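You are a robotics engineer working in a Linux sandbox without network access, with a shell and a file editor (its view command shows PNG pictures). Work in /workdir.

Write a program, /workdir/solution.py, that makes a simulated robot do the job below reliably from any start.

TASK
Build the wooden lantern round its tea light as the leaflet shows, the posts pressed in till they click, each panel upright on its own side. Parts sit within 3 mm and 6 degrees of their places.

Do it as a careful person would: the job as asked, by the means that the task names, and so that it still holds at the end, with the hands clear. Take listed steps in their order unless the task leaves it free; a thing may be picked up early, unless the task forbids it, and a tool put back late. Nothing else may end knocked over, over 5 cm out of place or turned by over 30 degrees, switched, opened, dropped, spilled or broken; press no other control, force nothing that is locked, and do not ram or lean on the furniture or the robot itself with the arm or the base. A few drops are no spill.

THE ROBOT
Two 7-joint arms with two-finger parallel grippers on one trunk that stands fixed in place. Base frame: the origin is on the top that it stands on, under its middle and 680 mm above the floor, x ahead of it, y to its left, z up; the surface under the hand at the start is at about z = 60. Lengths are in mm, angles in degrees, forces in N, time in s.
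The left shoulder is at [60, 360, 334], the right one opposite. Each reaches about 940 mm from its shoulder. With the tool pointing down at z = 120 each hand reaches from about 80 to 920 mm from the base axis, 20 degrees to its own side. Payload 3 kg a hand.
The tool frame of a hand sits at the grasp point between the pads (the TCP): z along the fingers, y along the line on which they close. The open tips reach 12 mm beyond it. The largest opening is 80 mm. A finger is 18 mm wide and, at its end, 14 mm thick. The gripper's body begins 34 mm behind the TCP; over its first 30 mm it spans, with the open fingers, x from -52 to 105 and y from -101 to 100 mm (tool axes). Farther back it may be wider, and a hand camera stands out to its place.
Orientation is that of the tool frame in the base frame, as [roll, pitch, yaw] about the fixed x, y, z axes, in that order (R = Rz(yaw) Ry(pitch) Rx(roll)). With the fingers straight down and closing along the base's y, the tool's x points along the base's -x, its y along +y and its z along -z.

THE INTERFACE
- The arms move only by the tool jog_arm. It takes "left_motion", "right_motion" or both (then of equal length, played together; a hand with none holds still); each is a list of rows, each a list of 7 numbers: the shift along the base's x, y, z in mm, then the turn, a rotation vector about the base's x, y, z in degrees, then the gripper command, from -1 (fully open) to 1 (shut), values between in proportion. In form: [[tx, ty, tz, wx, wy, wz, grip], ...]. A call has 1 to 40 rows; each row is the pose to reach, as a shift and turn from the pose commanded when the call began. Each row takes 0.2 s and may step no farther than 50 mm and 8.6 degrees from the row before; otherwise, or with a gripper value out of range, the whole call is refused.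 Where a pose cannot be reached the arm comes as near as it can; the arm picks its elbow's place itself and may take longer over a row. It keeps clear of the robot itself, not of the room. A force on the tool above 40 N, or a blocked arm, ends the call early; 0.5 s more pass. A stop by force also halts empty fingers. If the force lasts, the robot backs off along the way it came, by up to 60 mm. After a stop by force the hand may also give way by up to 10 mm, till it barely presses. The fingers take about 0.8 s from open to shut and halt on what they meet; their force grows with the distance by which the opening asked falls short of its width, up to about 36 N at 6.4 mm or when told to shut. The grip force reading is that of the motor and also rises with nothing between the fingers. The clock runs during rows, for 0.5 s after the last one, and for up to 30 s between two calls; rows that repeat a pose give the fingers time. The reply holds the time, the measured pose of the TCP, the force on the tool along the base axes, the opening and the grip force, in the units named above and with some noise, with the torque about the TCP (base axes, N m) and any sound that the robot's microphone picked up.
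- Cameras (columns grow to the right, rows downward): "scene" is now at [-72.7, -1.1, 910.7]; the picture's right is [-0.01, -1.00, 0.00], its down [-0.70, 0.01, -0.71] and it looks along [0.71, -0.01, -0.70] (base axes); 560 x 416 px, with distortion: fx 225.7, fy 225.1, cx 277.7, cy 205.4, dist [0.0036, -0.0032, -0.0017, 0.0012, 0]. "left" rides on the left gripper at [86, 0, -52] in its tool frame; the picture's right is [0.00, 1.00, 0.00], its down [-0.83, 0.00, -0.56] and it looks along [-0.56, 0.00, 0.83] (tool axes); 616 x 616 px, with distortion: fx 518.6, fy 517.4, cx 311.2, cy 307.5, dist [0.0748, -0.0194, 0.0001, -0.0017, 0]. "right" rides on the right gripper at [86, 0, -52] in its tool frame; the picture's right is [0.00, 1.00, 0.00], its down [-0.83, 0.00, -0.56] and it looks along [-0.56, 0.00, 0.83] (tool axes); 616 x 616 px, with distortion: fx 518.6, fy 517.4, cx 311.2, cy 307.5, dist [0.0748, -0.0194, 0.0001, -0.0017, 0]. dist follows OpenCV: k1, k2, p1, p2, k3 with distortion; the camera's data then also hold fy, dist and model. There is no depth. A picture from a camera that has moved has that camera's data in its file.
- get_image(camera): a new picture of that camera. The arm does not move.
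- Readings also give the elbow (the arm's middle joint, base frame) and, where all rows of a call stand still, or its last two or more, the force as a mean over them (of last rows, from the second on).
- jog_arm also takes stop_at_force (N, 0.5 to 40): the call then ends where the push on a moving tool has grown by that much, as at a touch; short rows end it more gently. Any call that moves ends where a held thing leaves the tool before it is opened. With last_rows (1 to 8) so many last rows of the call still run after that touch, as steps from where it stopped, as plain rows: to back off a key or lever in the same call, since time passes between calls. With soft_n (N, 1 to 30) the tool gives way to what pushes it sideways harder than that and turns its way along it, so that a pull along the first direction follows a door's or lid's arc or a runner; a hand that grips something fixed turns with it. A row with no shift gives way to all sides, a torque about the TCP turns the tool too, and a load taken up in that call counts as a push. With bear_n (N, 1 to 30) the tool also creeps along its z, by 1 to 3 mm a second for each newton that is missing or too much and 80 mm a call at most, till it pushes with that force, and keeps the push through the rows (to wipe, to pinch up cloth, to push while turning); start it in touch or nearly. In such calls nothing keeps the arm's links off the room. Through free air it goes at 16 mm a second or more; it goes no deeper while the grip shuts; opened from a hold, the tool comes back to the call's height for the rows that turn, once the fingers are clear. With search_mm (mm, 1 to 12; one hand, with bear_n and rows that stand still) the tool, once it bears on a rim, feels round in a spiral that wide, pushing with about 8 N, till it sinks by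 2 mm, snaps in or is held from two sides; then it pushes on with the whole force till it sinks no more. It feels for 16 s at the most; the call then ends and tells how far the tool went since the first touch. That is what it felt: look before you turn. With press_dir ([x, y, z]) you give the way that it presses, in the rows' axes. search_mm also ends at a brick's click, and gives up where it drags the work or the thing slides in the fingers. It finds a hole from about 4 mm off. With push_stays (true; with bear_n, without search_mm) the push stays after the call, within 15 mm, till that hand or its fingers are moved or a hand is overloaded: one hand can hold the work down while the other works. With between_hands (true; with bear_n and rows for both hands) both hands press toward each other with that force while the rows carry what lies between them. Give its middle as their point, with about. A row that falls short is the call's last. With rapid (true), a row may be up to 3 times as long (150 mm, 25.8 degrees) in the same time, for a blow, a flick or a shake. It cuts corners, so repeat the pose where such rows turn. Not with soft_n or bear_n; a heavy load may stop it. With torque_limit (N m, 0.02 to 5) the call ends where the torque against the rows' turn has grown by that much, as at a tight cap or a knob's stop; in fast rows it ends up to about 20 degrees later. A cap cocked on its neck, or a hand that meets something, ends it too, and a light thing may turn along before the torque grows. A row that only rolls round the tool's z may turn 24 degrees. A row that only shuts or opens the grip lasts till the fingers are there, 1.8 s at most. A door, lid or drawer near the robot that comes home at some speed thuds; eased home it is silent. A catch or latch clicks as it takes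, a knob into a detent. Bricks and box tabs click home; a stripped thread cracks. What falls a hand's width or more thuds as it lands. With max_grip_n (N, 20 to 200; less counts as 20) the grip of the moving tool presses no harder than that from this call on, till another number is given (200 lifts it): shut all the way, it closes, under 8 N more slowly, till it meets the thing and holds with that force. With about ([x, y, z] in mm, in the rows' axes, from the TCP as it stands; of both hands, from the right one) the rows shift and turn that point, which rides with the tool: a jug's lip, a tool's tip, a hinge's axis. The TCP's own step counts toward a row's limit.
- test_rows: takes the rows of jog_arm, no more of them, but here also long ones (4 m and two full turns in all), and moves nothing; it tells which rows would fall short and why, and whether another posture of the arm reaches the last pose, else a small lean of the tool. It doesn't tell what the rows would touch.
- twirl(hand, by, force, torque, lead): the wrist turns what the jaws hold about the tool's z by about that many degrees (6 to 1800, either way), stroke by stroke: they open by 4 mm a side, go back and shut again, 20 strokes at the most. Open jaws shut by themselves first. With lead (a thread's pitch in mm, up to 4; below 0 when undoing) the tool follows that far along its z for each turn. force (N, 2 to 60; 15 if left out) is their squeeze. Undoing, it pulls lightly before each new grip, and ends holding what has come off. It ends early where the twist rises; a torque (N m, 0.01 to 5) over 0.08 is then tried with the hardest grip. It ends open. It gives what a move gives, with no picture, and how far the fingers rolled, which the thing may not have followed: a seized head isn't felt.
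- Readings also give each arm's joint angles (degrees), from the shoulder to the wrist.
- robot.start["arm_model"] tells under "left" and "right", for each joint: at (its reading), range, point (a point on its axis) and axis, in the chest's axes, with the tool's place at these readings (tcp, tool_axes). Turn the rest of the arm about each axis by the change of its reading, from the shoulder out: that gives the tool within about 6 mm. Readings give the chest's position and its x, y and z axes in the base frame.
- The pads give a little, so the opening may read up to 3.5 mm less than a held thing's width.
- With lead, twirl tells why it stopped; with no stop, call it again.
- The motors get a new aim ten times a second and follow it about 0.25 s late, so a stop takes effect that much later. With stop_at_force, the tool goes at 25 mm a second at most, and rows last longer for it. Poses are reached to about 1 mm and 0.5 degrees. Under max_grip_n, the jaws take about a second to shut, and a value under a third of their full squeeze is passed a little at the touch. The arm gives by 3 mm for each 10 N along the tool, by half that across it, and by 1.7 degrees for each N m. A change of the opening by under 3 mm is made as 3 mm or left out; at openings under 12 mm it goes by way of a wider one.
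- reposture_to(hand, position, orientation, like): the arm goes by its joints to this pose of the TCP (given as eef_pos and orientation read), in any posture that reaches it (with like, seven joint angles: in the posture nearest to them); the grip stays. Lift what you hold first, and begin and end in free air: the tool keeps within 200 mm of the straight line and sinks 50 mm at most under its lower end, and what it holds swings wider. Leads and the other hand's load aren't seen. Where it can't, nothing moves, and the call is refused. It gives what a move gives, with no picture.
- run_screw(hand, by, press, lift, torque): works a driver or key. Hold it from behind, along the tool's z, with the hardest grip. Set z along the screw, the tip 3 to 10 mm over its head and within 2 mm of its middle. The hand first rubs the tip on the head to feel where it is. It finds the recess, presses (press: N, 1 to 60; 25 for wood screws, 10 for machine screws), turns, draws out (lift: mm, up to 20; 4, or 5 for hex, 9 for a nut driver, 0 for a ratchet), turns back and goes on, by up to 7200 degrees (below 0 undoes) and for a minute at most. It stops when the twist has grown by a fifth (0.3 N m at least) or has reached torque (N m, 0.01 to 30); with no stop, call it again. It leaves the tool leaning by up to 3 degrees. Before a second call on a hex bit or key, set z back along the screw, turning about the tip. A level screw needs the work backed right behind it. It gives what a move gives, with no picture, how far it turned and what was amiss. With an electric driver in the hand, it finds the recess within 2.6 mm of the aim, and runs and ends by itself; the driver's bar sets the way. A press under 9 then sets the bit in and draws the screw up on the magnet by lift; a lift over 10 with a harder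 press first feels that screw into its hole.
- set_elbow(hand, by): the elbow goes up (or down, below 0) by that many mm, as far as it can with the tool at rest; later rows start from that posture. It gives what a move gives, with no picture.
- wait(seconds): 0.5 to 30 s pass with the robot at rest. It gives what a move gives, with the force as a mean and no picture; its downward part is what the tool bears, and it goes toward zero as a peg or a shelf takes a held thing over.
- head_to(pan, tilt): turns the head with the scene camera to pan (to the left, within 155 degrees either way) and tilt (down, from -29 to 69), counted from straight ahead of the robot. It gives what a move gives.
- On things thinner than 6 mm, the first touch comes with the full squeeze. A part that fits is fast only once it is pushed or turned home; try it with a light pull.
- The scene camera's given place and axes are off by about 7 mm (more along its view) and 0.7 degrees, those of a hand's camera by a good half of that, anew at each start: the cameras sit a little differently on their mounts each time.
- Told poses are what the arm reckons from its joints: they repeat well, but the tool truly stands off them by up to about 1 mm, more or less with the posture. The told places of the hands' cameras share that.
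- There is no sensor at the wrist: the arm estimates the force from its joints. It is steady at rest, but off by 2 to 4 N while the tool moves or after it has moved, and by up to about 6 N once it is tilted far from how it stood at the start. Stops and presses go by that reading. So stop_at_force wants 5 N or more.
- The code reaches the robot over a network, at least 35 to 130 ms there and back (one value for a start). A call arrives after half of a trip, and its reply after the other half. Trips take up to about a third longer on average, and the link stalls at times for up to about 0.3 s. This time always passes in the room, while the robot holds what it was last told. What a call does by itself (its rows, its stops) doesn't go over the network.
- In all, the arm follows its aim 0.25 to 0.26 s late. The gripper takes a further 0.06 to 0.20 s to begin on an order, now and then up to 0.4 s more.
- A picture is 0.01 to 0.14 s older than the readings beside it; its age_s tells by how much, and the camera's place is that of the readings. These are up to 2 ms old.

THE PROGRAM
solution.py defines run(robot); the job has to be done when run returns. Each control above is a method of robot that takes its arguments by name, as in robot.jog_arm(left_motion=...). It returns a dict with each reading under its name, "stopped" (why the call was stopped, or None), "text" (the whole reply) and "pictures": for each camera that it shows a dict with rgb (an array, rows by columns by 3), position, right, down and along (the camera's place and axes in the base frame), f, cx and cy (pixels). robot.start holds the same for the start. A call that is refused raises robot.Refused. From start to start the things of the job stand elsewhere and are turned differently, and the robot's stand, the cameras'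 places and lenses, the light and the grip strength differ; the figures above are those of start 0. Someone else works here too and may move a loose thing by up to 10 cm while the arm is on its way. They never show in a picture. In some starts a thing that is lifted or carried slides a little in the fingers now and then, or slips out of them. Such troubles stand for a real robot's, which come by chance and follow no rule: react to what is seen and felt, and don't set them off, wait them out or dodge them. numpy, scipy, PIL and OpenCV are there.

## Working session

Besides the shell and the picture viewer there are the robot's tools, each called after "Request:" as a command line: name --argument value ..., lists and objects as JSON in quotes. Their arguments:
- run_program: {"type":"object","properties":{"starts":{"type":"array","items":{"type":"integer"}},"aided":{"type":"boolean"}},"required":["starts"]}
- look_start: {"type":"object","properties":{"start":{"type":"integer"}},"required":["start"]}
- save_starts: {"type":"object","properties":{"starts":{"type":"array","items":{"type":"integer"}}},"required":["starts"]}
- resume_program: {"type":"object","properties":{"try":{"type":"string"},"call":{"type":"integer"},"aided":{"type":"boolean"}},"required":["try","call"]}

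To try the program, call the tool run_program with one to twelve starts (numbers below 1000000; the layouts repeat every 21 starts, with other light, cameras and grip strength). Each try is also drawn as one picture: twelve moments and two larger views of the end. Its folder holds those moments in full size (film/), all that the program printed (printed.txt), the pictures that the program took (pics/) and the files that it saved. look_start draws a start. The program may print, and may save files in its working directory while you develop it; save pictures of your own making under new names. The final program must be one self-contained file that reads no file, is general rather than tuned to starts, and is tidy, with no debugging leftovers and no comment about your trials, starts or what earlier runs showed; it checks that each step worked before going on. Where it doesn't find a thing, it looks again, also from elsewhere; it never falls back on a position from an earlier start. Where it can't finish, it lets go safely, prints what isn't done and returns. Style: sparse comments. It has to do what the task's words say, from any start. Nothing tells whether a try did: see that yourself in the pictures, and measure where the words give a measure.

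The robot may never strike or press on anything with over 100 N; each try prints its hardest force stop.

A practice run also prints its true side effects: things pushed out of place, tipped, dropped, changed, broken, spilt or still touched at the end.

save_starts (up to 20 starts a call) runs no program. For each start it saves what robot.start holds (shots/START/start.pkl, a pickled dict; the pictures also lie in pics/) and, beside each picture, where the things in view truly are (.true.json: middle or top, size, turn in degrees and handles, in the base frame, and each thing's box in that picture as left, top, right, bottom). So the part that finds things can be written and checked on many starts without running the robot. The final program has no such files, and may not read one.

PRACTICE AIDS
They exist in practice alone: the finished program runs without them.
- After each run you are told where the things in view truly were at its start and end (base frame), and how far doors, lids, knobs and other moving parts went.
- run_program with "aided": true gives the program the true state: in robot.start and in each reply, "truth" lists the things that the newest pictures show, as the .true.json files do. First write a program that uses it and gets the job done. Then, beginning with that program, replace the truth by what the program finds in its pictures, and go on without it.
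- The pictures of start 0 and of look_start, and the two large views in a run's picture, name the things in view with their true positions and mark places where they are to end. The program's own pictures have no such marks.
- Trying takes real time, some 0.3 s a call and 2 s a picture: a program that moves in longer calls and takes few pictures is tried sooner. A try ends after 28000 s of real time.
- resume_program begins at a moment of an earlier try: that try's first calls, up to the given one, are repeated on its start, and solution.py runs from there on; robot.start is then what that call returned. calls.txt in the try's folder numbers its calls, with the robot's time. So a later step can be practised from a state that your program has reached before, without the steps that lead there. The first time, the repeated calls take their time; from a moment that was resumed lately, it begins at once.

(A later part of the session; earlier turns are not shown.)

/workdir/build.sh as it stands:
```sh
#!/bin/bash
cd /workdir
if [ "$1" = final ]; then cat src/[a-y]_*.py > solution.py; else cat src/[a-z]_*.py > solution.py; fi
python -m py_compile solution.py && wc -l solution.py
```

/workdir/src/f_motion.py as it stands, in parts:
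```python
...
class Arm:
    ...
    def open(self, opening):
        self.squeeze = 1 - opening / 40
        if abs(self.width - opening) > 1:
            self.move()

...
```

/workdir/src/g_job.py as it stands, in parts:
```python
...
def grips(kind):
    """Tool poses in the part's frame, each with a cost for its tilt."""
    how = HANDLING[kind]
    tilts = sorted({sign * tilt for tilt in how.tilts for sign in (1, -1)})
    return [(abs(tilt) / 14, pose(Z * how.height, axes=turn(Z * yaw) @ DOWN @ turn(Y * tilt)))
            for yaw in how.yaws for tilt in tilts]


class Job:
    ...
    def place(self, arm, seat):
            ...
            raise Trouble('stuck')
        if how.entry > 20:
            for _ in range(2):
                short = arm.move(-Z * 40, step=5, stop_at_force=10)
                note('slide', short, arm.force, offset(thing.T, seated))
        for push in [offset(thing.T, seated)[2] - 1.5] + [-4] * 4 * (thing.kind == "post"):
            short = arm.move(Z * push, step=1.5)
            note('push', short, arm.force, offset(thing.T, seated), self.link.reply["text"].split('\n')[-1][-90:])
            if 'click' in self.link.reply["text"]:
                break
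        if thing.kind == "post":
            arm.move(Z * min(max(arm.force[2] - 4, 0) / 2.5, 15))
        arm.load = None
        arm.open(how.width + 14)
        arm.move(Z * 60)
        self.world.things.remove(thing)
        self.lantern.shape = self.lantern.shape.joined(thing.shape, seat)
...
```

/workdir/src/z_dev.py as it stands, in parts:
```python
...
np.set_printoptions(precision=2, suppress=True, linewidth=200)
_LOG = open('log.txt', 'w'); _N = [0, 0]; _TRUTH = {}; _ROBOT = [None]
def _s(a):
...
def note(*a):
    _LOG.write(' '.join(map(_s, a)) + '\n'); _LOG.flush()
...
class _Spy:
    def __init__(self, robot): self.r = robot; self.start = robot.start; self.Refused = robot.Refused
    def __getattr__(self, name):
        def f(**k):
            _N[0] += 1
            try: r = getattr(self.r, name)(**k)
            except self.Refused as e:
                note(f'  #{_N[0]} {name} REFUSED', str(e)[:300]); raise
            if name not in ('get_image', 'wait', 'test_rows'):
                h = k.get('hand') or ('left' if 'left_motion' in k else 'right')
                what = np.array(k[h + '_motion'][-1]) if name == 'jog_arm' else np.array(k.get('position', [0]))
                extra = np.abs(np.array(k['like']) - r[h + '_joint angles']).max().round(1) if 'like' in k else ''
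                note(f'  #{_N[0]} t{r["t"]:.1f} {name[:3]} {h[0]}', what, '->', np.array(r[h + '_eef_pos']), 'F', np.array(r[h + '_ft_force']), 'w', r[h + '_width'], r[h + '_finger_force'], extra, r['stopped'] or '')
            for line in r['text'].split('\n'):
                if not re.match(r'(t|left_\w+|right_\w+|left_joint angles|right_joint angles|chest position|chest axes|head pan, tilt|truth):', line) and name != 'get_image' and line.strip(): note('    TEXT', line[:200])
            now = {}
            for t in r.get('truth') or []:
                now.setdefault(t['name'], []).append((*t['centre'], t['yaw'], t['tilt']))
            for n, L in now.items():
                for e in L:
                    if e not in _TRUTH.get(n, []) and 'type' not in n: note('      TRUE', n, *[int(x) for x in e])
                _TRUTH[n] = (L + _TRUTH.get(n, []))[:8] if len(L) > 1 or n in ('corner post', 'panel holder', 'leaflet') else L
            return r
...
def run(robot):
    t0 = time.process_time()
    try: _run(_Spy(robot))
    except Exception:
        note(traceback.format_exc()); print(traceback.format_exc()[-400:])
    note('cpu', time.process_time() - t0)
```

```bash
cd /workdir && sed -i "s/left_joint angles|right_joint angles|chest position/left_joint angles|right_joint angles|left_mean force|right_mean force|left joints allow.*|right joints allow.*|chest position/" src/z_dev.py && grep -v "kept\|TRUE\|mean force\|joints allow\|^  #" runs/008_start9/log.txt | sed 's/head pan.*//' | cut -c1-150 | awk '/plan post/{p=1} p' | awk '!/^load/ || (++n%2==1)' | head -150
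```

```text
=== plan post 1.71 left [ 39.29  -6.96   0.52 153.41  -5.88  53.13  -9.36] [ 15.69  15.69 -89.  ]
pick post 70 0.93 [ 0.71 -0.02  0.28  0.01  0.07 -0.14] [314.22 171.41   4.42] 36.28
pick post 28 0.93 [-0.07  0.17 -0.02  0.04  0.04 -0.08] [314.16 171.58   4.4 ] 36.20
width 17.90
lantern [ 0.    0.44  0.12  0.01 -0.03  0.07] (0.81, 147)
load [-0.76 -0.23 -0.21  0.14 -0.25  0.07] (0.95, 64)
lantern [-0.11  0.06 -0.01  0.01 -0.03  0.03] (0.85, 123)
load [-0.35 -0.06 -0.07  0.13 -0.16 -0.12] (0.94, 64)
lantern [ 0.2   0.03  0.11 -0.01 -0.02  0.11] (0.80, 102)
load [ 0.04  0.06  0.08  0.03  0.06 -0.18] (0.96, 64)
before [ -0.36   0.59 -10.1    0.31  -0.11  -0.11]
entry [ 0.3 -0.3 -0.7  0.   0.   0. ] [ 2.6 -1.8  1.2] [-0.06  0.29 -3.8   0.31 -0.11 -0.11]
push [ 0.    0.7  -2.   -0.2  -0.01  0.  ] [1.2 0.6 6.7] [-0.04  0.68 -0.5   0.11 -0.13 -0.11] 
push [-0.6   0.5  -3.6   0.01 -0.19  0.03] [ 0.6  2.3 17.5] [-0.34  1.2  -0.1   0.12 -0.31 -0.08] 
    TEXT heard: snap
push [ 0.3   0.3  -3.1   0.39  0.22  0.07] [-1.7  7.7 27.4] [-0.38  2.1   0.79  0.5  -0.1  -0.01] heard: snap
push [-0.3   0.8  -0.7   0.01 -0.09 -0.03] [-1.6  4.9 28.5] [-0.53  2.91  4.09  0.51 -0.19 -0.05] 
push [ 0.2   0.3  -1.6   0.1   0.01 -0.  ] [-2.3  5.6 31.5] [-0.34  3.37  6.49  0.61 -0.19 -0.05] 
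=== plan post 1.89 left [ 48.54  -8.45   0.2  155.05  -2.15  53.33  -3.19] [ 15.69  15.69 -89.  ]
pick post 70 0.89 [ 0.39  0.08  0.17  0.    0.06 -0.13] [265.62 135.89   4.24] 36.29
pick post 28 0.92 [-0.05  0.    0.45  0.02  0.08  0.01] [265.57 135.9    4.69] 36.30
width 17.90
lantern [-0.06  1.56 -0.19  0.14  0.02 -0.24] (0.80, 301)
load [-0.88 -0.03 -0.05  0.05 -0.27  0.01] (0.97, 64)
lantern [-0.02 -0.04 -0.02  0.09  0.05  0.05] (0.75, 258)
load [-0.42 -0.04  0.03  0.03 -0.13 -0.05] (0.97, 64)
lantern [ 0.12 -0.    0.01 -0.01 -0.02 -0.02] (0.73, 235)
load [ 0.1   0.02  0.19  0.03  0.15 -0.1 ] (0.97, 64)
before [ -0.96   0.88 -11.44  -0.04  -0.02  -0.21]
entry [ 0.2   0.2  -1.7  -0.1  -0.01  0.  ] [ 1.3 -0.3  5.8] [-0.75  0.92 -6.14 -0.14 -0.02 -0.21]
push [-0.4   2.2  -7.34  0.2   0.01  0.1 ] [ 1.1  1.3 23.2] [-1.17  3.44 -5.84  0.06 -0.01 -0.11] 
    TEXT heard: snap
push [ 0.5  -0.4   4.2   0.31 -0.07 -0.03] [-0.6  0.6 15.3] [-0.56  3.51  2.36  0.36 -0.08 -0.14] heard: snap
push [-0.4   0.3  -4.1   0.1   0.01  0.1 ] [-1.   2.1 24.9] [-0.96  3.97  2.25  0.46 -0.08 -0.04] 
push [-0.3   1.   -3.8  -0.11  0.09  0.23] [-0.5  4.7 35.1] [-1.4   4.8   2.46  0.36  0.01  0.19] 
push [-0.4   0.9   0.9   0.1   0.01  0.  ] [-0.3  1.6 29.3] [-1.81  5.86  7.36  0.46  0.02  0.19] 
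=== plan post 2.82 left [ 38.26  -7.4    0.92 155.28  -8.12  61.54  -8.62] [ 23.51  23.51 -87.75]
pick post 70 0.88 [0.34 0.1  0.13 0.03 0.06 0.27] [278.24 219.81   4.27] 36.69
pick post 28 0.88 [ 0.05  0.11  0.38  0.03  0.06 -0.65] [278.29 219.91   4.65] 36.04
width 17.90
lantern [ 0.74 -1.34  0.33 -0.08 -0.    0.11] (0.87, 384)
load [-0.35 -0.13  0.08  0.13 -0.24 -0.  ] (0.90, 63)
lantern [-0.17  0.02 -0.22 -0.07  0.07 -0.  ] (0.88, 321)
load [-0.17 -0.08 -0.15 -0.13 -0.16  0.28] (0.91, 63)
lantern [ 0.03  0.04  0.19 -0.    0.03 -0.02] (0.88, 285)
load [-0.14 -0.06 -0.18  0.12 -0.17 -0.07] (0.85, 63)
before [ -0.02  -0.23 -11.08   0.11   0.04  -0.2 ]
entry [ 0.1   0.3   0.3  -0.01  0.09  0.05] [1.3 0.1 1. ] [-0.05  0.06 -3.77  0.1   0.13 -0.15]
push [-0.3   0.2  -1.67  0.    0.    0.  ] [1.9 0.5 4.7] [-0.35  0.26 -0.17  0.1   0.13 -0.15] 
push [ 0.    0.7  -3.6  -0.19 -0.1   0.05] [ 1.2  2.7 15.5] [-0.19  0.65  0.23 -0.09  0.03 -0.1 ] 
    TEXT heard: snap
push [ 0.    0.8  -3.2   0.1   0.01 -0.2 ] [ 0.   5.7 24.2] [-0.21  1.61  1.03  0.01  0.04 -0.3 ] heard: snap
push [-0.5   1.8  -2.8   0.5   0.04  0.1 ] [-0.8  4.4 32.5] [-0.76  4.19  2.22  0.51  0.07 -0.2 ] 
    TEXT stops so far: 1, the hardest at 40 N
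    TEXT stopped in row 3 (left hand): the force on the tool passed its limit at 40 N (the readings are from after the stop); the commanded pose is no
push [ 0.1   0.4  -4.1   0.4   0.03 -0.1 ] [ 2.1 -0.2  4.5] [-0.71  5.21  2.11  0.91  0.1  -0.3 ] at 40 N (the readings are from after the stop); the 
    TEXT stops so far: 1, the hardest at 40 N
    TEXT stops so far: 1, the hardest at 40 N
    TEXT stops so far: 1, the hardest at 40 N
    TEXT stops so far: 1, the hardest at 40 N
=== plan post 4.55 left [ 48.17  -8.96   0.34 156.96  -2.92  61.91  -2.95] [ 23.51  23.51 -87.75]
    TEXT stops so far: 1, the hardest at 40 N
    TEXT stops so far: 1, the hardest at 40 N
    TEXT stops so far: 1, the hardest at 40 N
pick post 70 0.86 [0.56 0.07 0.09 0.05 0.05 0.49] [230.18 184.17   4.16] 36.90
    TEXT stops so far: 1, the hardest at 40 N
    TEXT stops so far: 1, the hardest at 40 N
pick post 28 0.88 [-0.05  0.07  0.48  0.06  0.05 -0.32] [230.13 184.24   4.65] 36.59
    TEXT stops so far: 1, the hardest at 40 N
    TEXT stops so far: 1, the hardest at 40 N
width 17.90
    TEXT stops so far: 1, the hardest at 40 N
    TEXT stops so far: 1, the hardest at 40 N
    TEXT stops so far: 1, the hardest at 40 N
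lantern [ 0.26 -2.92  0.03  0.    0.01  0.23] (0.93, 150)
load [-0.52 -0.03  0.07 -0.12 -0.22  0.19] (0.87, 63)
    TEXT stops so far: 1, the hardest at 40 N
    TEXT stops so far: 1, the hardest at 40 N
lantern [ 0.09 -0.07  0.14 -0.02  0.02  0.03] (0.95, 109)
load [-0.26 -0.11 -0.01 -0.05 -0.11  0.19] (0.89, 63)
    TEXT stops so far: 1, the hardest at 40 N
    TEXT stops so far: 1, the hardest at 40 N
    TEXT stops so far: 1, the hardest at 40 N
    TEXT stops so far: 1, the hardest at 40 N
lantern [ 0.   -0.29 -0.28 -0.01 -0.   -0.01] (0.91, 94)
load [-0.09 -0.07 -0.   -0.03 -0.04  0.11] (0.92, 63)
    TEXT stops so far: 1, the hardest at 40 N
    TEXT stops so far: 1, the hardest at 40 N
    TEXT stops so far: 1, the hardest at 40 N
before [  0.02   0.53 -11.1    0.31  -0.28   0.41]
    TEXT stops so far: 1, the hardest at 40 N
entry [ 0.1  -0.5  -1.4  -0.09 -0.01 -0.05] [0.4 0.5 6. ] [ 0.13 -0.11 -5.5   0.22 -0.29  0.36]
    TEXT stops so far: 1, the hardest at 40 N
push [-0.1   0.6  -1.6  -0.08 -0.11  0.05] [ 0.7  1.6 10.9] [ 0.19  0.37 -0.1   0.14 -0.39  0.42] stops so far: 1, the hardest at 40 N
    TEXT heard: snap
    TEXT stops so far: 1, the hardest at 40 N
push [ 0.3  -0.1  -3.3   0.07  0.3  -0.05] [-1.7  2.4 20.8] [ 0.02  0.37  0.6   0.21 -0.09  0.37] stops so far: 1, the hardest at 40 N
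    TEXT stops so far: 1, the hardest at 40 N
push [-0.3   0.2  -3.9   0.09  0.01  0.05] [-3.8  4.4 33.2] [-0.29  0.71  0.7   0.29 -0.08  0.41] stops so far: 1, the hardest at 40 N
    TEXT stops so far: 1, the hardest at 40 N
push [-0.6   0.1   1.1  -0.08 -0.11  0.05] [-2.4  2.4 30.3] [-0.73  0.68  5.8   0.21 -0.19  0.47] stops so far: 1, the hardest at 40 N
    TEXT stops so far: 1, the hardest at 40 N
push [-0.5   0.2  -0.8   0.08  0.11 -0.05] [-0.9  1.7 33.3] [-1.39  1.01  9.    0.29 -0.08  0.41] stops so far: 1, the hardest at 40 N
    TEXT stops so far: 1, the hardest at 40 N
    TEXT stops so far: 1, the hardest at 40 N
    TEXT stops so far: 1, the hardest at 40 N
    TEXT stops so far: 1, the hardest at 40 N
[[0.48 0.89 1.06 0.29]
 [1.51 1.91 2.09 1.31]
 [2.58 2.82 2.76 2.56]
 [1.54 1.92 1.86 1.35]]
=== plan fir 0.29 left [ 56.75  35.32  -0.01  94.65   0.05  50.03 -33.06] [  0.   0. 180.]
    TEXT stops so far: 1, the hardest at 40 N
    TEXT stops so far: 1, the hardest at 40 N
    TEXT stops so far: 1, the hardest at 40 N
pick fir 70 0.85 [ 0.68  0.1  -0.16 -0.02 -0.1  -0.14] [ 436.04 -213.26    3.43] 90.02
    TEXT stops so far: 1, the hardest at 40 N
    TEXT stops so far: 1, the hardest at 40 N
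pick fir 28 0.86 [ 0.   -0.12 -0.32 -0.02 -0.03  0.  ] [ 436.04 -213.38    3.1 ] 90.02
    TEXT stops so far: 1, the hardest at 40 N
    TEXT stops so far: 1, the hardest at 40 N
    TEXT stops so far: 1, the hardest at 40 N
    TEXT stops so far: 1, the hardest at 40 N
width 4.00
    TEXT stops so far: 1, the hardest at 40 N
    TEXT stops so far: 1, the hardest at 40 N
    TEXT stops so far: 1, the hardest at 40 N
lantern [-0.97  0.62 -0.37  0.08 -0.08 -0.03] (0.83, 538)
load [-0.09  0.03 -0.54  0.01 -0.3   0.14] (0.87, 82)
    TEXT stops so far: 1, the hardest at 40 N
    TEXT stops so far: 1, the hardest at 40 N
lantern [ 0.07  0.13 -0.08 -0.03 -0.12  0.03] (0.83, 508)
load [-0.06  0.05 -0.55 -0.01 -0.31  0.04] (0.90, 82)
    TEXT stops so far: 1, the hardest at 40 N
    TEXT stops so far: 1, the hardest at 40 N
    TEXT stops so far: 1, the hardest at 40 N
    TEXT stops so far: 1, the hardest at 40 N
lantern [-0.06  0.    0.16  0.02  0.06  0.06] (0.81, 503)
load [ 1.08  0.03 -0.19  0.01  0.39  0.02] (0.91, 80)
    TEXT stops so far: 1, the hardest at 40 N
    TEXT stops so far: 1, the hardest at 40 N
    TEXT stops so far: 1, the hardest at 40 N
before [  0.21   0.11 -92.73   0.02  -0.12  -0.17]
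    TEXT stops so far: 1, the hardest at 40 N
entry [ 0.  -0.3 -0.1  0.   0.   0. ] [ 2.5 -1.2  0.4] [  0.21  -0.19 -85.83   0.02  -0.12  -0.17]
    TEXT stops so far: 1, the hardest at 40 N
slide [0.1 0.5 0.5 0.  0.  0. ] [ 1.3 -1.1  0.3] [  0.31   0.31 -45.33   0.02  -0.12  -0.17]
    TEXT stops so far: 1, the hardest at 40 N
slide [-0.3  -0.2  -0.4   0.08  0.21  0.2 ] [ 1.3 -0.5  1.6] [-0.28  0.23 -5.73  0.1   0.08  0.03]
    TEXT stops so far: 1, the hardest at 40 N
```

```bash
cd /workdir && sed -i "s/|right joints allow.\*|/|right joints allow.*|stops so far|/" src/z_dev.py && grep -v "kept\|TRUE\|mean force\|joints allow\|^  #\|stops so far:.*N$" runs/008_start9/log.txt | sed 's/head pan.*//' | cut -c1-130 | awk '/plan house/{p=1} p' | awk '!/^load/ || (++n%2==1)' | grep -v "^lantern"; grep "rep " runs/008_start9/log.txt | awk '{print $NF}' | sort -n | tail -4; grep -h "stopped in" runs/008_start9/log.txt
python - <<'E'
s=open('/workdir/src/g_job.py').read()
s=s.replace("if 'click' in self.link","if 'snap' in self.link").replace("abs(tilt) / 14","abs(tilt) / 8")
open('/workdir/src/g_job.py','w').write(s)
s=open('/workdir/src/z_dev.py').read()
s=s.replace("print(traceback.format_exc()[-400:])","print(traceback.format_exc()[-100:]); s = _Spy(robot); s.wait(seconds=2); [s.get_image(camera=c) for c in ('scene', 'left', 'right')]")
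s=s.replace("line[:200]","line[:400]")
s=s.replace("            for line in r['text']","            if set(r) - _KEYS: note('    KEYS', {k: r[k] for k in set(r) - _KEYS if k != 'pictures'}); _KEYS.update(r)\n            for line in r['text']")
s=s.replace("self.Refused = robot.Refused","self.Refused = robot.Refused; _KEYS.update(robot.start)").replace("_ROBOT = [None]","_KEYS = set()")
open('/workdir/src/z_dev.py','w').write(s)
E
./build.sh
```

```text
=== plan house 1.57 left [ 60.99  54.03  -0.01  61.61  -0.03  64.32 -28.91] [  0.   0. 180.]
pick house 70 0.85 [ 0.26  1.49 -0.02  0.01  0.01 -0.18] [ 435.65 -315.75    3.95] 89.85
pick house 28 0.88 [-0.09 -1.04 -0.5   0.02  0.06  0.09] [ 435.56 -316.79    3.46] 89.94
width 4.00
load [-0.3  -0.25  0.15  0.03 -0.22  0.51] (0.79, 82)
load [ 0.42  0.06 -3.64  0.27 -1.57  0.02] (0.77, 85)
load [-0.42 -0.01 -0.18  0.01 -0.3  -0.  ] (0.89, 82)
before [  0.04  -0.84 -93.66   0.11  -0.01   0.1 ]
entry [-0.1  0.8  0.3  0.   0.   0. ] [ 2.4 -2.4  2.1] [ -0.06  -0.04 -86.36   0.11  -0.01   0.1 ]
slide [ 0.  -0.7  0.3  0.   0.   0. ] [ 1.7 -2.1  0.7] [ -0.06  -0.74 -46.06   0.11  -0.01   0.1 ]
slide [-0.1  0.2  0.   0.   0.   0. ] [ 1.4 -2.8  2. ] [-0.16 -0.54 -6.06  0.11 -0.01  0.1 ]
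=== plan star 2.75 left [ 19.42  -8.7    1.49 159.24 -13.29  33.07 -56.83] [-12.56   0.   179.56]
pick star 70 0.92 [-1.71 -0.99 -0.16  0.   -0.05 -2.04] [407.38 245.68   3.9 ] 88.79
pick star 28 0.87 [-0.08 -0.07 -0.08 -0.02 -0.    0.03] [407.3  245.61   3.81] 88.82
width 4.00
load [-0.39  0.1  -0.61  0.04 -0.4   0.02] (0.89, 81)
load [-0.23 -0.01 -0.58  0.07 -0.35 -0.05] (0.82, 81)
load [ 0.67  0.08 -2.48  0.19 -0.76 -0.03] (0.75, 82)
before [ -0.43   0.97 -93.42   0.05   0.1    0.1 ]
entry [ 0.2 -0.4 -0.2  0.   0.   0. ] [ 2.2 -1.7  0.7] [ -0.23   0.57 -86.62   0.05   0.1    0.1 ]
slide [ 0.2  -0.5   0.4   0.1   0.01 -0.  ] [ 2.7 -1.2  0.3] [ -0.04   0.21 -46.22   0.14   0.1    0.1 ]
slide [ 0.   0.7 -0.2  0.   0.   0. ] [ 3.1 -2.4  0.9] [-0.04  0.91 -6.42  0.14  0.1   0.1 ]
=== plan heart 2.04 left [ 34.31  -1.77   0.55 150.65 -11.42  36.04 -46.83] [-12.56   0.   179.56]
pick heart 70 0.83 [ 1.02 -0.24 -0.06  0.    0.01 -0.16] [405.51 141.79   3.55] 88.55
pick heart 28 0.78 [-0.22 -0.08 -0.19 -0.02 -0.    0.04] [405.29 141.7    3.36] 88.59
width 4.00
load [-0.37  0.   -0.69 -0.04 -0.21  0.14] (0.86, 81)
load [ 0.65 -0.3  -2.08  0.15 -0.59  0.47] (0.66, 80)
load [ 1.21  0.1  -0.52 -0.04  0.31  0.1 ] (0.81, 80)
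before [  0.16   0.09 -93.37  -0.11  -0.32  -0.29]
entry [-0.3  0.1  0.1  0.   0.   0. ] [ 3.2 -1.2  2. ] [ -0.14   0.19 -86.27  -0.11  -0.32  -0.29]
slide [ 0.2  -0.4   0.5   0.01 -0.1  -0.  ] [ 2.1 -0.7  0.3] [  0.2   -0.2  -45.77  -0.1   -0.42  -0.29]
slide [ 0.1   0.3  -0.4  -0.01  0.1   0.  ] [ 1.  -1.8  0.3] [ 0.16  0.09 -6.17 -0.11 -0.32 -0.29]
=== plan roof 0.44 left [ 76.99  29.26  -0.01 116.05   0.03  34.6  -21.61] [  0.   0. 180.]
pick roof 70 0.83 [ 0.58  0.41  0.27  0.01  0.   -0.05] [ 195.65 -225.47   -0.15] 81.31
pick roof 28 0.80 [ 0.08 -0.09 -0.03 -0.02 -0.03  0.02] [ 195.73 -225.55   -0.18] 81.33
width 24.10
load [-1.27  0.32  0.23 -0.11  0.14  0.12] (0.60, 84)
load [-0.08 -0.77 -0.04 -0.83 -0.05 -0.5 ] (0.55, 84)
load [ 0.9   0.02  0.11  0.02 -0.41 -0.08] (0.65, 82)
before [  0.18   0.07 -11.15   0.1    0.12  -0.15]
entry [ 0.1   0.    0.3  -0.09 -0.11 -0.  ] [ 1.4  0.3 -1.8] [ 0.33  0.03 -3.85  0.01  0.01 -0.15]
cpu 31.48
3.70
3.90
8.90
12.70
  #171 t208.2 jog l [-0. -0. -4.  0.  0.  0.  1.] -> [198.2 -86.2  91.2] F [ 2.1 -0.2  4.5] w 17.90 29.60  stopped in row 3 (left hand): the force on the tool passed its limit at 40 N (the readings are from after the stop); the commanded pose is now the measured one
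    TEXT stopped in row 3 (left hand): the force on the tool passed its limit at 40 N (the readings are from after the stop); the commanded pose is now the measured one
1271 solution.py
```

Request:
run_program --starts '[1,3,4,5,6,8]' --aided true

```text
start 1: the program ran to its end; ended at 330 s after 304 calls; force stops 0; side effects: none; picture: runs/009_start1/film.png
truly, at the start (base frame, mm): lantern base middle [176.0, -39.0, 6.0], turned 126.0 degrees; battery tea light middle [409.0, -81.0, 18.0], turned -34.0 degrees; fir panel middle [457.0, -185.0, 49.0], turned -95.0 degrees; house panel middle [447.0, -289.0, 49.0], turned -95.0 degrees; star panel middle [380.0, 178.0, 49.0], turned -74.0 degrees; heart panel middle [409.0, 78.0, 49.0], turned -74.0 degrees; lantern roof middle [228.0, -218.0, 17.0], turned -103.0 degrees; corner post middle [177.0, 159.0, 58.0], turned -68.0 degrees; corner post middle [233.0, 182.0, 58.0], turned -68.0 degrees; corner post middle [200.0, 104.0, 58.0], turned -68.0 degrees; corner post middle [255.0, 126.0, 58.0], turned -68.0 degrees; leaflet middle [614.0, -60.0, 133.0], turned -90.0 degrees; panel holder middle [452.0, -237.0, 11.0], turned -95.0 degrees; panel holder middle [394.0, 128.0, 11.0], turned -74.0 degrees; letter t type middle [355.0, 360.0, 12.0], turned -97.0 degrees; brass heart middle [367.0, 420.0, 12.0], turned -86.0 degrees
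truly, at the end (base frame, mm): lantern base middle [175.0, -38.0, 6.0], turned 126.0 degrees; battery tea light middle [176.0, -39.0, 25.0], turned -51.0 degrees; fir panel middle [209.0, -14.0, 57.0], turned -54.0 degrees; house panel middle [151.0, -4.0, 57.0], turned -144.0 degrees; star panel middle [199.0, -72.0, 57.0], turned -144.0 degrees; heart panel middle [409.0, 78.0, 49.0], turned -74.0 degrees; lantern roof middle [228.0, -218.0, 17.0], turned -103.0 degrees; corner post middle [116.0, -29.0, 57.0], turned 36.0 degrees; corner post middle [184.0, 20.0, 57.0], turned 36.0 degrees; corner post middle [165.0, -97.0, 57.0], turned -54.0 degrees; corner post middle [234.0, -48.0, 57.0], turned -55.0 degrees; post holder middle [216.0, 143.0, 11.0], turned -68.0 degrees; panel holder middle [452.0, -237.0, 11.0], turned -95.0 degrees; leaflet middle [614.0, -60.0, 133.0], turned -90.0 degrees; letter e type middle [255.0, 350.0, 12.0], turned -81.0 degrees

  File "solution.py", line 1208, in build
    raise Trouble('no plan')
<run_path>.Trouble: no plan

start 3: the program ran to its end; ended at 132 s after 99 calls; force stops 0; side effects: wj post is still touched; picture: runs/009_start3/film.png
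truly, at the start (base frame, mm): lantern base middle [197.0, -19.0, 6.0], turned -132.0 degrees; battery tea light middle [402.0, -55.0, 18.0], turned -21.0 degrees; fir panel middle [423.0, -222.0, 49.0], turned -122.0 degrees; house panel middle [367.0, -310.0, 49.0], turned -122.0 degrees; star panel middle [367.0, 234.0, 49.0], turned -83.0 degrees; heart panel middle [379.0, 131.0, 49.0], turned -83.0 degrees; lantern roof middle [218.0, -228.0, 17.0], turned -103.0 degrees; corner post middle [166.0, 205.0, 58.0], turned -101.0 degrees; corner post middle [225.0, 194.0, 58.0], turned -101.0 degrees; corner post middle [155.0, 146.0, 58.0], turned -101.0 degrees; corner post middle [214.0, 135.0, 58.0], turned -101.0 degrees; panel holder middle [373.0, 183.0, 11.0], turned -83.0 degrees; letter t type middle [355.0, 360.0, 12.0], turned -97.0 degrees; leaflet middle [609.0, -70.0, 133.0], turned -90.0 degrees; brass heart middle [367.0, 420.0, 12.0], turned -86.0 degrees; letter e type middle [255.0, 350.0, 12.0], turned -81.0 degrees
truly, at the end (base frame, mm): lantern base middle [197.0, -20.0, 6.0], turned -132.0 degrees; battery tea light middle [197.0, -20.0, 25.0], turned -27.0 degrees; fir panel middle [423.0, -222.0, 49.0], turned -122.0 degrees; house panel middle [367.0, -310.0, 49.0], turned -122.0 degrees; star panel middle [367.0, 234.0, 49.0], turned -83.0 degrees; lantern roof middle [218.0, -228.0, 17.0], turned -103.0 degrees; corner post middle [166.0, 205.0, 58.0], turned -101.0 degrees; corner post middle [225.0, 194.0, 58.0], turned -101.0 degrees; corner post middle [155.0, 146.0, 58.0], turned -101.0 degrees; corner post middle [195.0, 39.0, 64.0], turned -132.0 degrees; post holder middle [190.0, 170.0, 11.0], turned -101.0 degrees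; panel holder middle [373.0, 183.0, 11.0], turned -83.0 degrees; letter e type middle [255.0, 350.0, 12.0], turned -81.0 degrees; letter t type middle [355.0, 360.0, 12.0], turned -97.0 degrees; panel holder middle [395.0, -266.0, 11.0], turned -122.0 degrees; letter k type middle [255.0, 410.0, 12.0], turned -88.0 degrees
^^^^
  File "solution.py", line 1171, in place
    raise Trouble('stuck')
<run_path>.Trouble: stuck

start 4: the program ran to its end; ended at 406 s after 357 calls; force stops 0; side effects: wj roof is still touched; picture: runs/009_start4/film.png
truly, at the start (base frame, mm): lantern base middle [253.0, -35.0, 6.0], turned 78.0 degrees; battery tea light middle [445.0, -28.0, 18.0], turned -86.0 degrees; fir panel middle [387.0, -196.0, 49.0], turned -106.0 degrees; house panel middle [358.0, -296.0, 49.0], turned -106.0 degrees; star panel middle [367.0, 225.0, 49.0], turned -78.0 degrees; heart panel middle [389.0, 124.0, 49.0], turned -78.0 degrees; lantern roof middle [182.0, -210.0, 17.0], turned 165.0 degrees; corner post middle [211.0, 183.0, 58.0], turned -82.0 degrees; corner post middle [270.0, 191.0, 58.0], turned -82.0 degrees; corner post middle [219.0, 124.0, 58.0], turned -82.0 degrees; corner post middle [278.0, 132.0, 58.0], turned -82.0 degrees; leaflet middle [594.0, -69.0, 133.0], turned -85.0 degrees; panel holder middle [378.0, 174.0, 11.0], turned -78.0 degrees; letter t type middle [355.0, 360.0, 12.0], turned -97.0 degrees; brass heart middle [367.0, 420.0, 12.0], turned -86.0 degrees; panel holder middle [372.0, -246.0, 11.0], turned -106.0 degrees
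truly, at the end (base frame, mm): lantern base middle [249.0, -33.0, 6.0], turned 78.0 degrees; fir panel middle [208.0, -25.0, 57.0], turned -102.0 degrees; lantern roof middle [182.0, -209.0, 67.0], turned 165.0 degrees; corner post middle [217.0, 16.0, 57.0], turned -102.0 degrees; panel holder middle [372.0, -246.0, 11.0], turned -106.0 degrees; post holder middle [244.0, 158.0, 11.0], turned -82.0 degrees; leaflet middle [594.0, -69.0, 133.0], turned -85.0 degrees; panel holder middle [378.0, 174.0, 11.0], turned -78.0 degrees
}") from refusal
<run_path>.Trouble: reposture_to was refused: it found no way there; nothing moved

start 5: the program ran to its end; ended at 393 s after 351 calls; force stops 0; side effects: none; picture: runs/009_start5/film.png
truly, at the start (base frame, mm): lantern base middle [308.0, -84.0, 6.0], turned 84.0 degrees; battery tea light middle [437.0, -86.0, 18.0], turned 117.0 degrees; fir panel middle [438.0, -237.0, 49.0], turned -102.0 degrees; house panel middle [416.0, -339.0, 49.0], turned -102.0 degrees; star panel middle [450.0, 139.0, 49.0], turned -91.0 degrees; heart panel middle [449.0, 35.0, 49.0], turned -91.0 degrees; lantern roof middle [162.0, -208.0, 17.0], turned 91.0 degrees; corner post middle [261.0, 93.0, 58.0], turned -70.0 degrees; corner post middle [318.0, 113.0, 58.0], turned -70.0 degrees; corner post middle [282.0, 36.0, 58.0], turned -70.0 degrees; corner post middle [339.0, 57.0, 58.0], turned -70.0 degrees; panel holder middle [450.0, 87.0, 11.0], turned -91.0 degrees; panel holder middle [427.0, -288.0, 11.0], turned -102.0 degrees; leaflet middle [604.0, -79.0, 133.0], turned -88.0 degrees; letter t type middle [355.0, 360.0, 12.0], turned -97.0 degrees; post holder middle [300.0, 75.0, 11.0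], turned -70.0 degrees
truly, at the end (base frame, mm): lantern base middle [310.0, -81.0, 6.0], turned 84.0 degrees; battery tea light middle [309.0, -82.0, 25.0], turned 54.0 degrees; fir panel middle [314.0, -39.0, 57.0], turned 174.0 degrees; house panel middle [269.0, -77.0, 57.0], turned -96.0 degrees; star panel middle [352.0, -86.0, 57.0], turned -96.0 degrees; heart panel middle [306.0, -123.0, 57.0], turned 174.0 degrees; lantern roof middle [162.0, -208.0, 17.0], turned 91.0 degrees; corner post middle [356.0, -44.0, 57.0], turned -96.0 degrees; corner post middle [272.0, -35.0, 57.0], turned -96.0 degrees; corner post middle [264.0, -119.0, 57.0], turned -96.0 degrees; corner post middle [348.0, -127.0, 57.0], turned -96.0 degrees; post holder middle [300.0, 75.0, 11.0], turned -70.0 degrees; panel holder middle [427.0, -288.0, 11.0], turned -102.0 degrees; leaflet middle [604.0, -79.0, 133.0], turned -88.0 degrees; panel holder middle [449.0, 87.0, 11.0], turned -91.0 degrees
}") from refusal
<run_path>.Trouble: reposture_to was refused: it found no way there; nothing moved

start 6: the program ran to its end; ended at 131 s after 97 calls; force stops 0; side effects: wj post is still touched; picture: runs/009_start6/film.png
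truly, at the start (base frame, mm): lantern base middle [291.0, -85.0, 6.0], turned -44.0 degrees; battery tea light middle [416.0, -6.0, 18.0], turned -106.0 degrees; fir panel middle [423.0, -249.0, 49.0], turned -94.0 degrees; house panel middle [416.0, -353.0, 49.0], turned -94.0 degrees; star panel middle [341.0, 224.0, 49.0], turned -84.0 degrees; heart panel middle [352.0, 120.0, 49.0], turned -84.0 degrees; lantern roof middle [259.0, -265.0, 17.0], turned -110.0 degrees; corner post middle [131.0, 176.0, 58.0], turned -80.0 degrees; corner post middle [190.0, 186.0, 58.0], turned -80.0 degrees; corner post middle [141.0, 117.0, 58.0], turned -80.0 degrees; corner post middle [200.0, 127.0, 58.0], turned -80.0 degrees; leaflet middle [592.0, -143.0, 133.0], turned -88.0 degrees; panel holder middle [346.0, 172.0, 11.0], turned -84.0 degrees; panel holder middle [419.0, -301.0, 11.0], turned -94.0 degrees; letter t type middle [355.0, 360.0, 12.0], turned -97.0 degrees; brass heart middle [367.0, 420.0, 12.0], turned -86.0 degrees
truly, at the end (base frame, mm): lantern base middle [290.0, -85.0, 6.0], turned -44.0 degrees; battery tea light middle [290.0, -85.0, 25.0], turned -131.0 degrees; fir panel middle [423.0, -249.0, 49.0], turned -94.0 degrees; house panel middle [416.0, -353.0, 49.0], turned -94.0 degrees; star panel middle [341.0, 224.0, 49.0], turned -84.0 degrees; heart panel middle [352.0, 120.0, 49.0], turned -84.0 degrees; lantern roof middle [259.0, -265.0, 17.0], turned -110.0 degrees; corner post middle [131.0, 176.0, 58.0], turned -80.0 degrees; corner post middle [190.0, 186.0, 58.0], turned -80.0 degrees; corner post middle [141.0, 117.0, 58.0], turned -80.0 degrees; corner post middle [290.0, -25.0, 62.0], turned -134.0 degrees; panel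 holder middle [346.0, 172.0, 11.0], turned -84.0 degrees; post holder middle [165.0, 152.0, 11.0], turned -80.0 degrees; leaflet middle [592.0, -143.0, 133.0], turned -88.0 degrees; panel holder middle [419.0, -301.0, 11.0], turned -94.0 degrees; letter e type middle [255.0, 350.0, 12.0], turned -81.0 degrees
^^^^
  File "solution.py", line 1171, in place
    raise Trouble('stuck')
<run_path>.Trouble: stuck

start 8: the program ran to its end; ended at 80 s after 42 calls; force stops 0; side effects: none; picture: runs/009_start8/film.png
truly, at the start (base frame, mm): lantern base middle [206.0, -33.0, 6.0], turned -35.0 degrees; battery tea light middle [251.0, -377.0, 18.0], turned 43.0 degrees; fir panel middle [429.0, -195.0, 49.0], turned -90.0 degrees; house panel middle [429.0, -299.0, 49.0], turned -90.0 degrees; star panel middle [415.0, 243.0, 49.0], turned -92.0 degrees; heart panel middle [412.0, 139.0, 49.0], turned -92.0 degrees; lantern roof middle [212.0, -220.0, 17.0], turned 132.0 degrees; corner post middle [250.0, 155.0, 58.0], turned -79.0 degrees; corner post middle [309.0, 166.0, 58.0], turned -79.0 degrees; corner post middle [262.0, 96.0, 58.0], turned -79.0 degrees; corner post middle [321.0, 108.0, 58.0], turned -79.0 degrees; panel holder middle [429.0, -247.0, 11.0], turned -90.0 degrees; leaflet middle [591.0, -29.0, 133.0], turned -94.0 degrees; panel holder middle [413.0, 191.0, 11.0], turned -92.0 degrees; letter t type middle [355.0, 360.0, 12.0], turned -97.0 degrees; post holder middle [285.0, 131.0, 11.0], turned -79.0 degrees
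truly, at the end (base frame, mm): lantern base middle [206.0, -33.0, 6.0], turned -35.0 degrees; battery tea light middle [251.0, -377.0, 18.0], turned 43.0 degrees; fir panel middle [429.0, -195.0, 49.0], turned -90.0 degrees; house panel middle [429.0, -299.0, 49.0], turned -90.0 degrees; heart panel middle [412.0, 139.0, 49.0], turned -92.0 degrees; lantern roof middle [212.0, -220.0, 17.0], turned 132.0 degrees; corner post middle [250.0, 155.0, 58.0], turned -79.0 degrees; corner post middle [309.0, 166.0, 58.0], turned -79.0 degrees; corner post middle [262.0, 96.0, 58.0], turned -79.0 degrees; corner post middle [321.0, 108.0, 58.0], turned -79.0 degrees; panel holder middle [429.0, -247.0, 11.0], turned -90.0 degrees
}") from refusal
<run_path>.Trouble: reposture_to was refused: it found no way there; nothing moved
```

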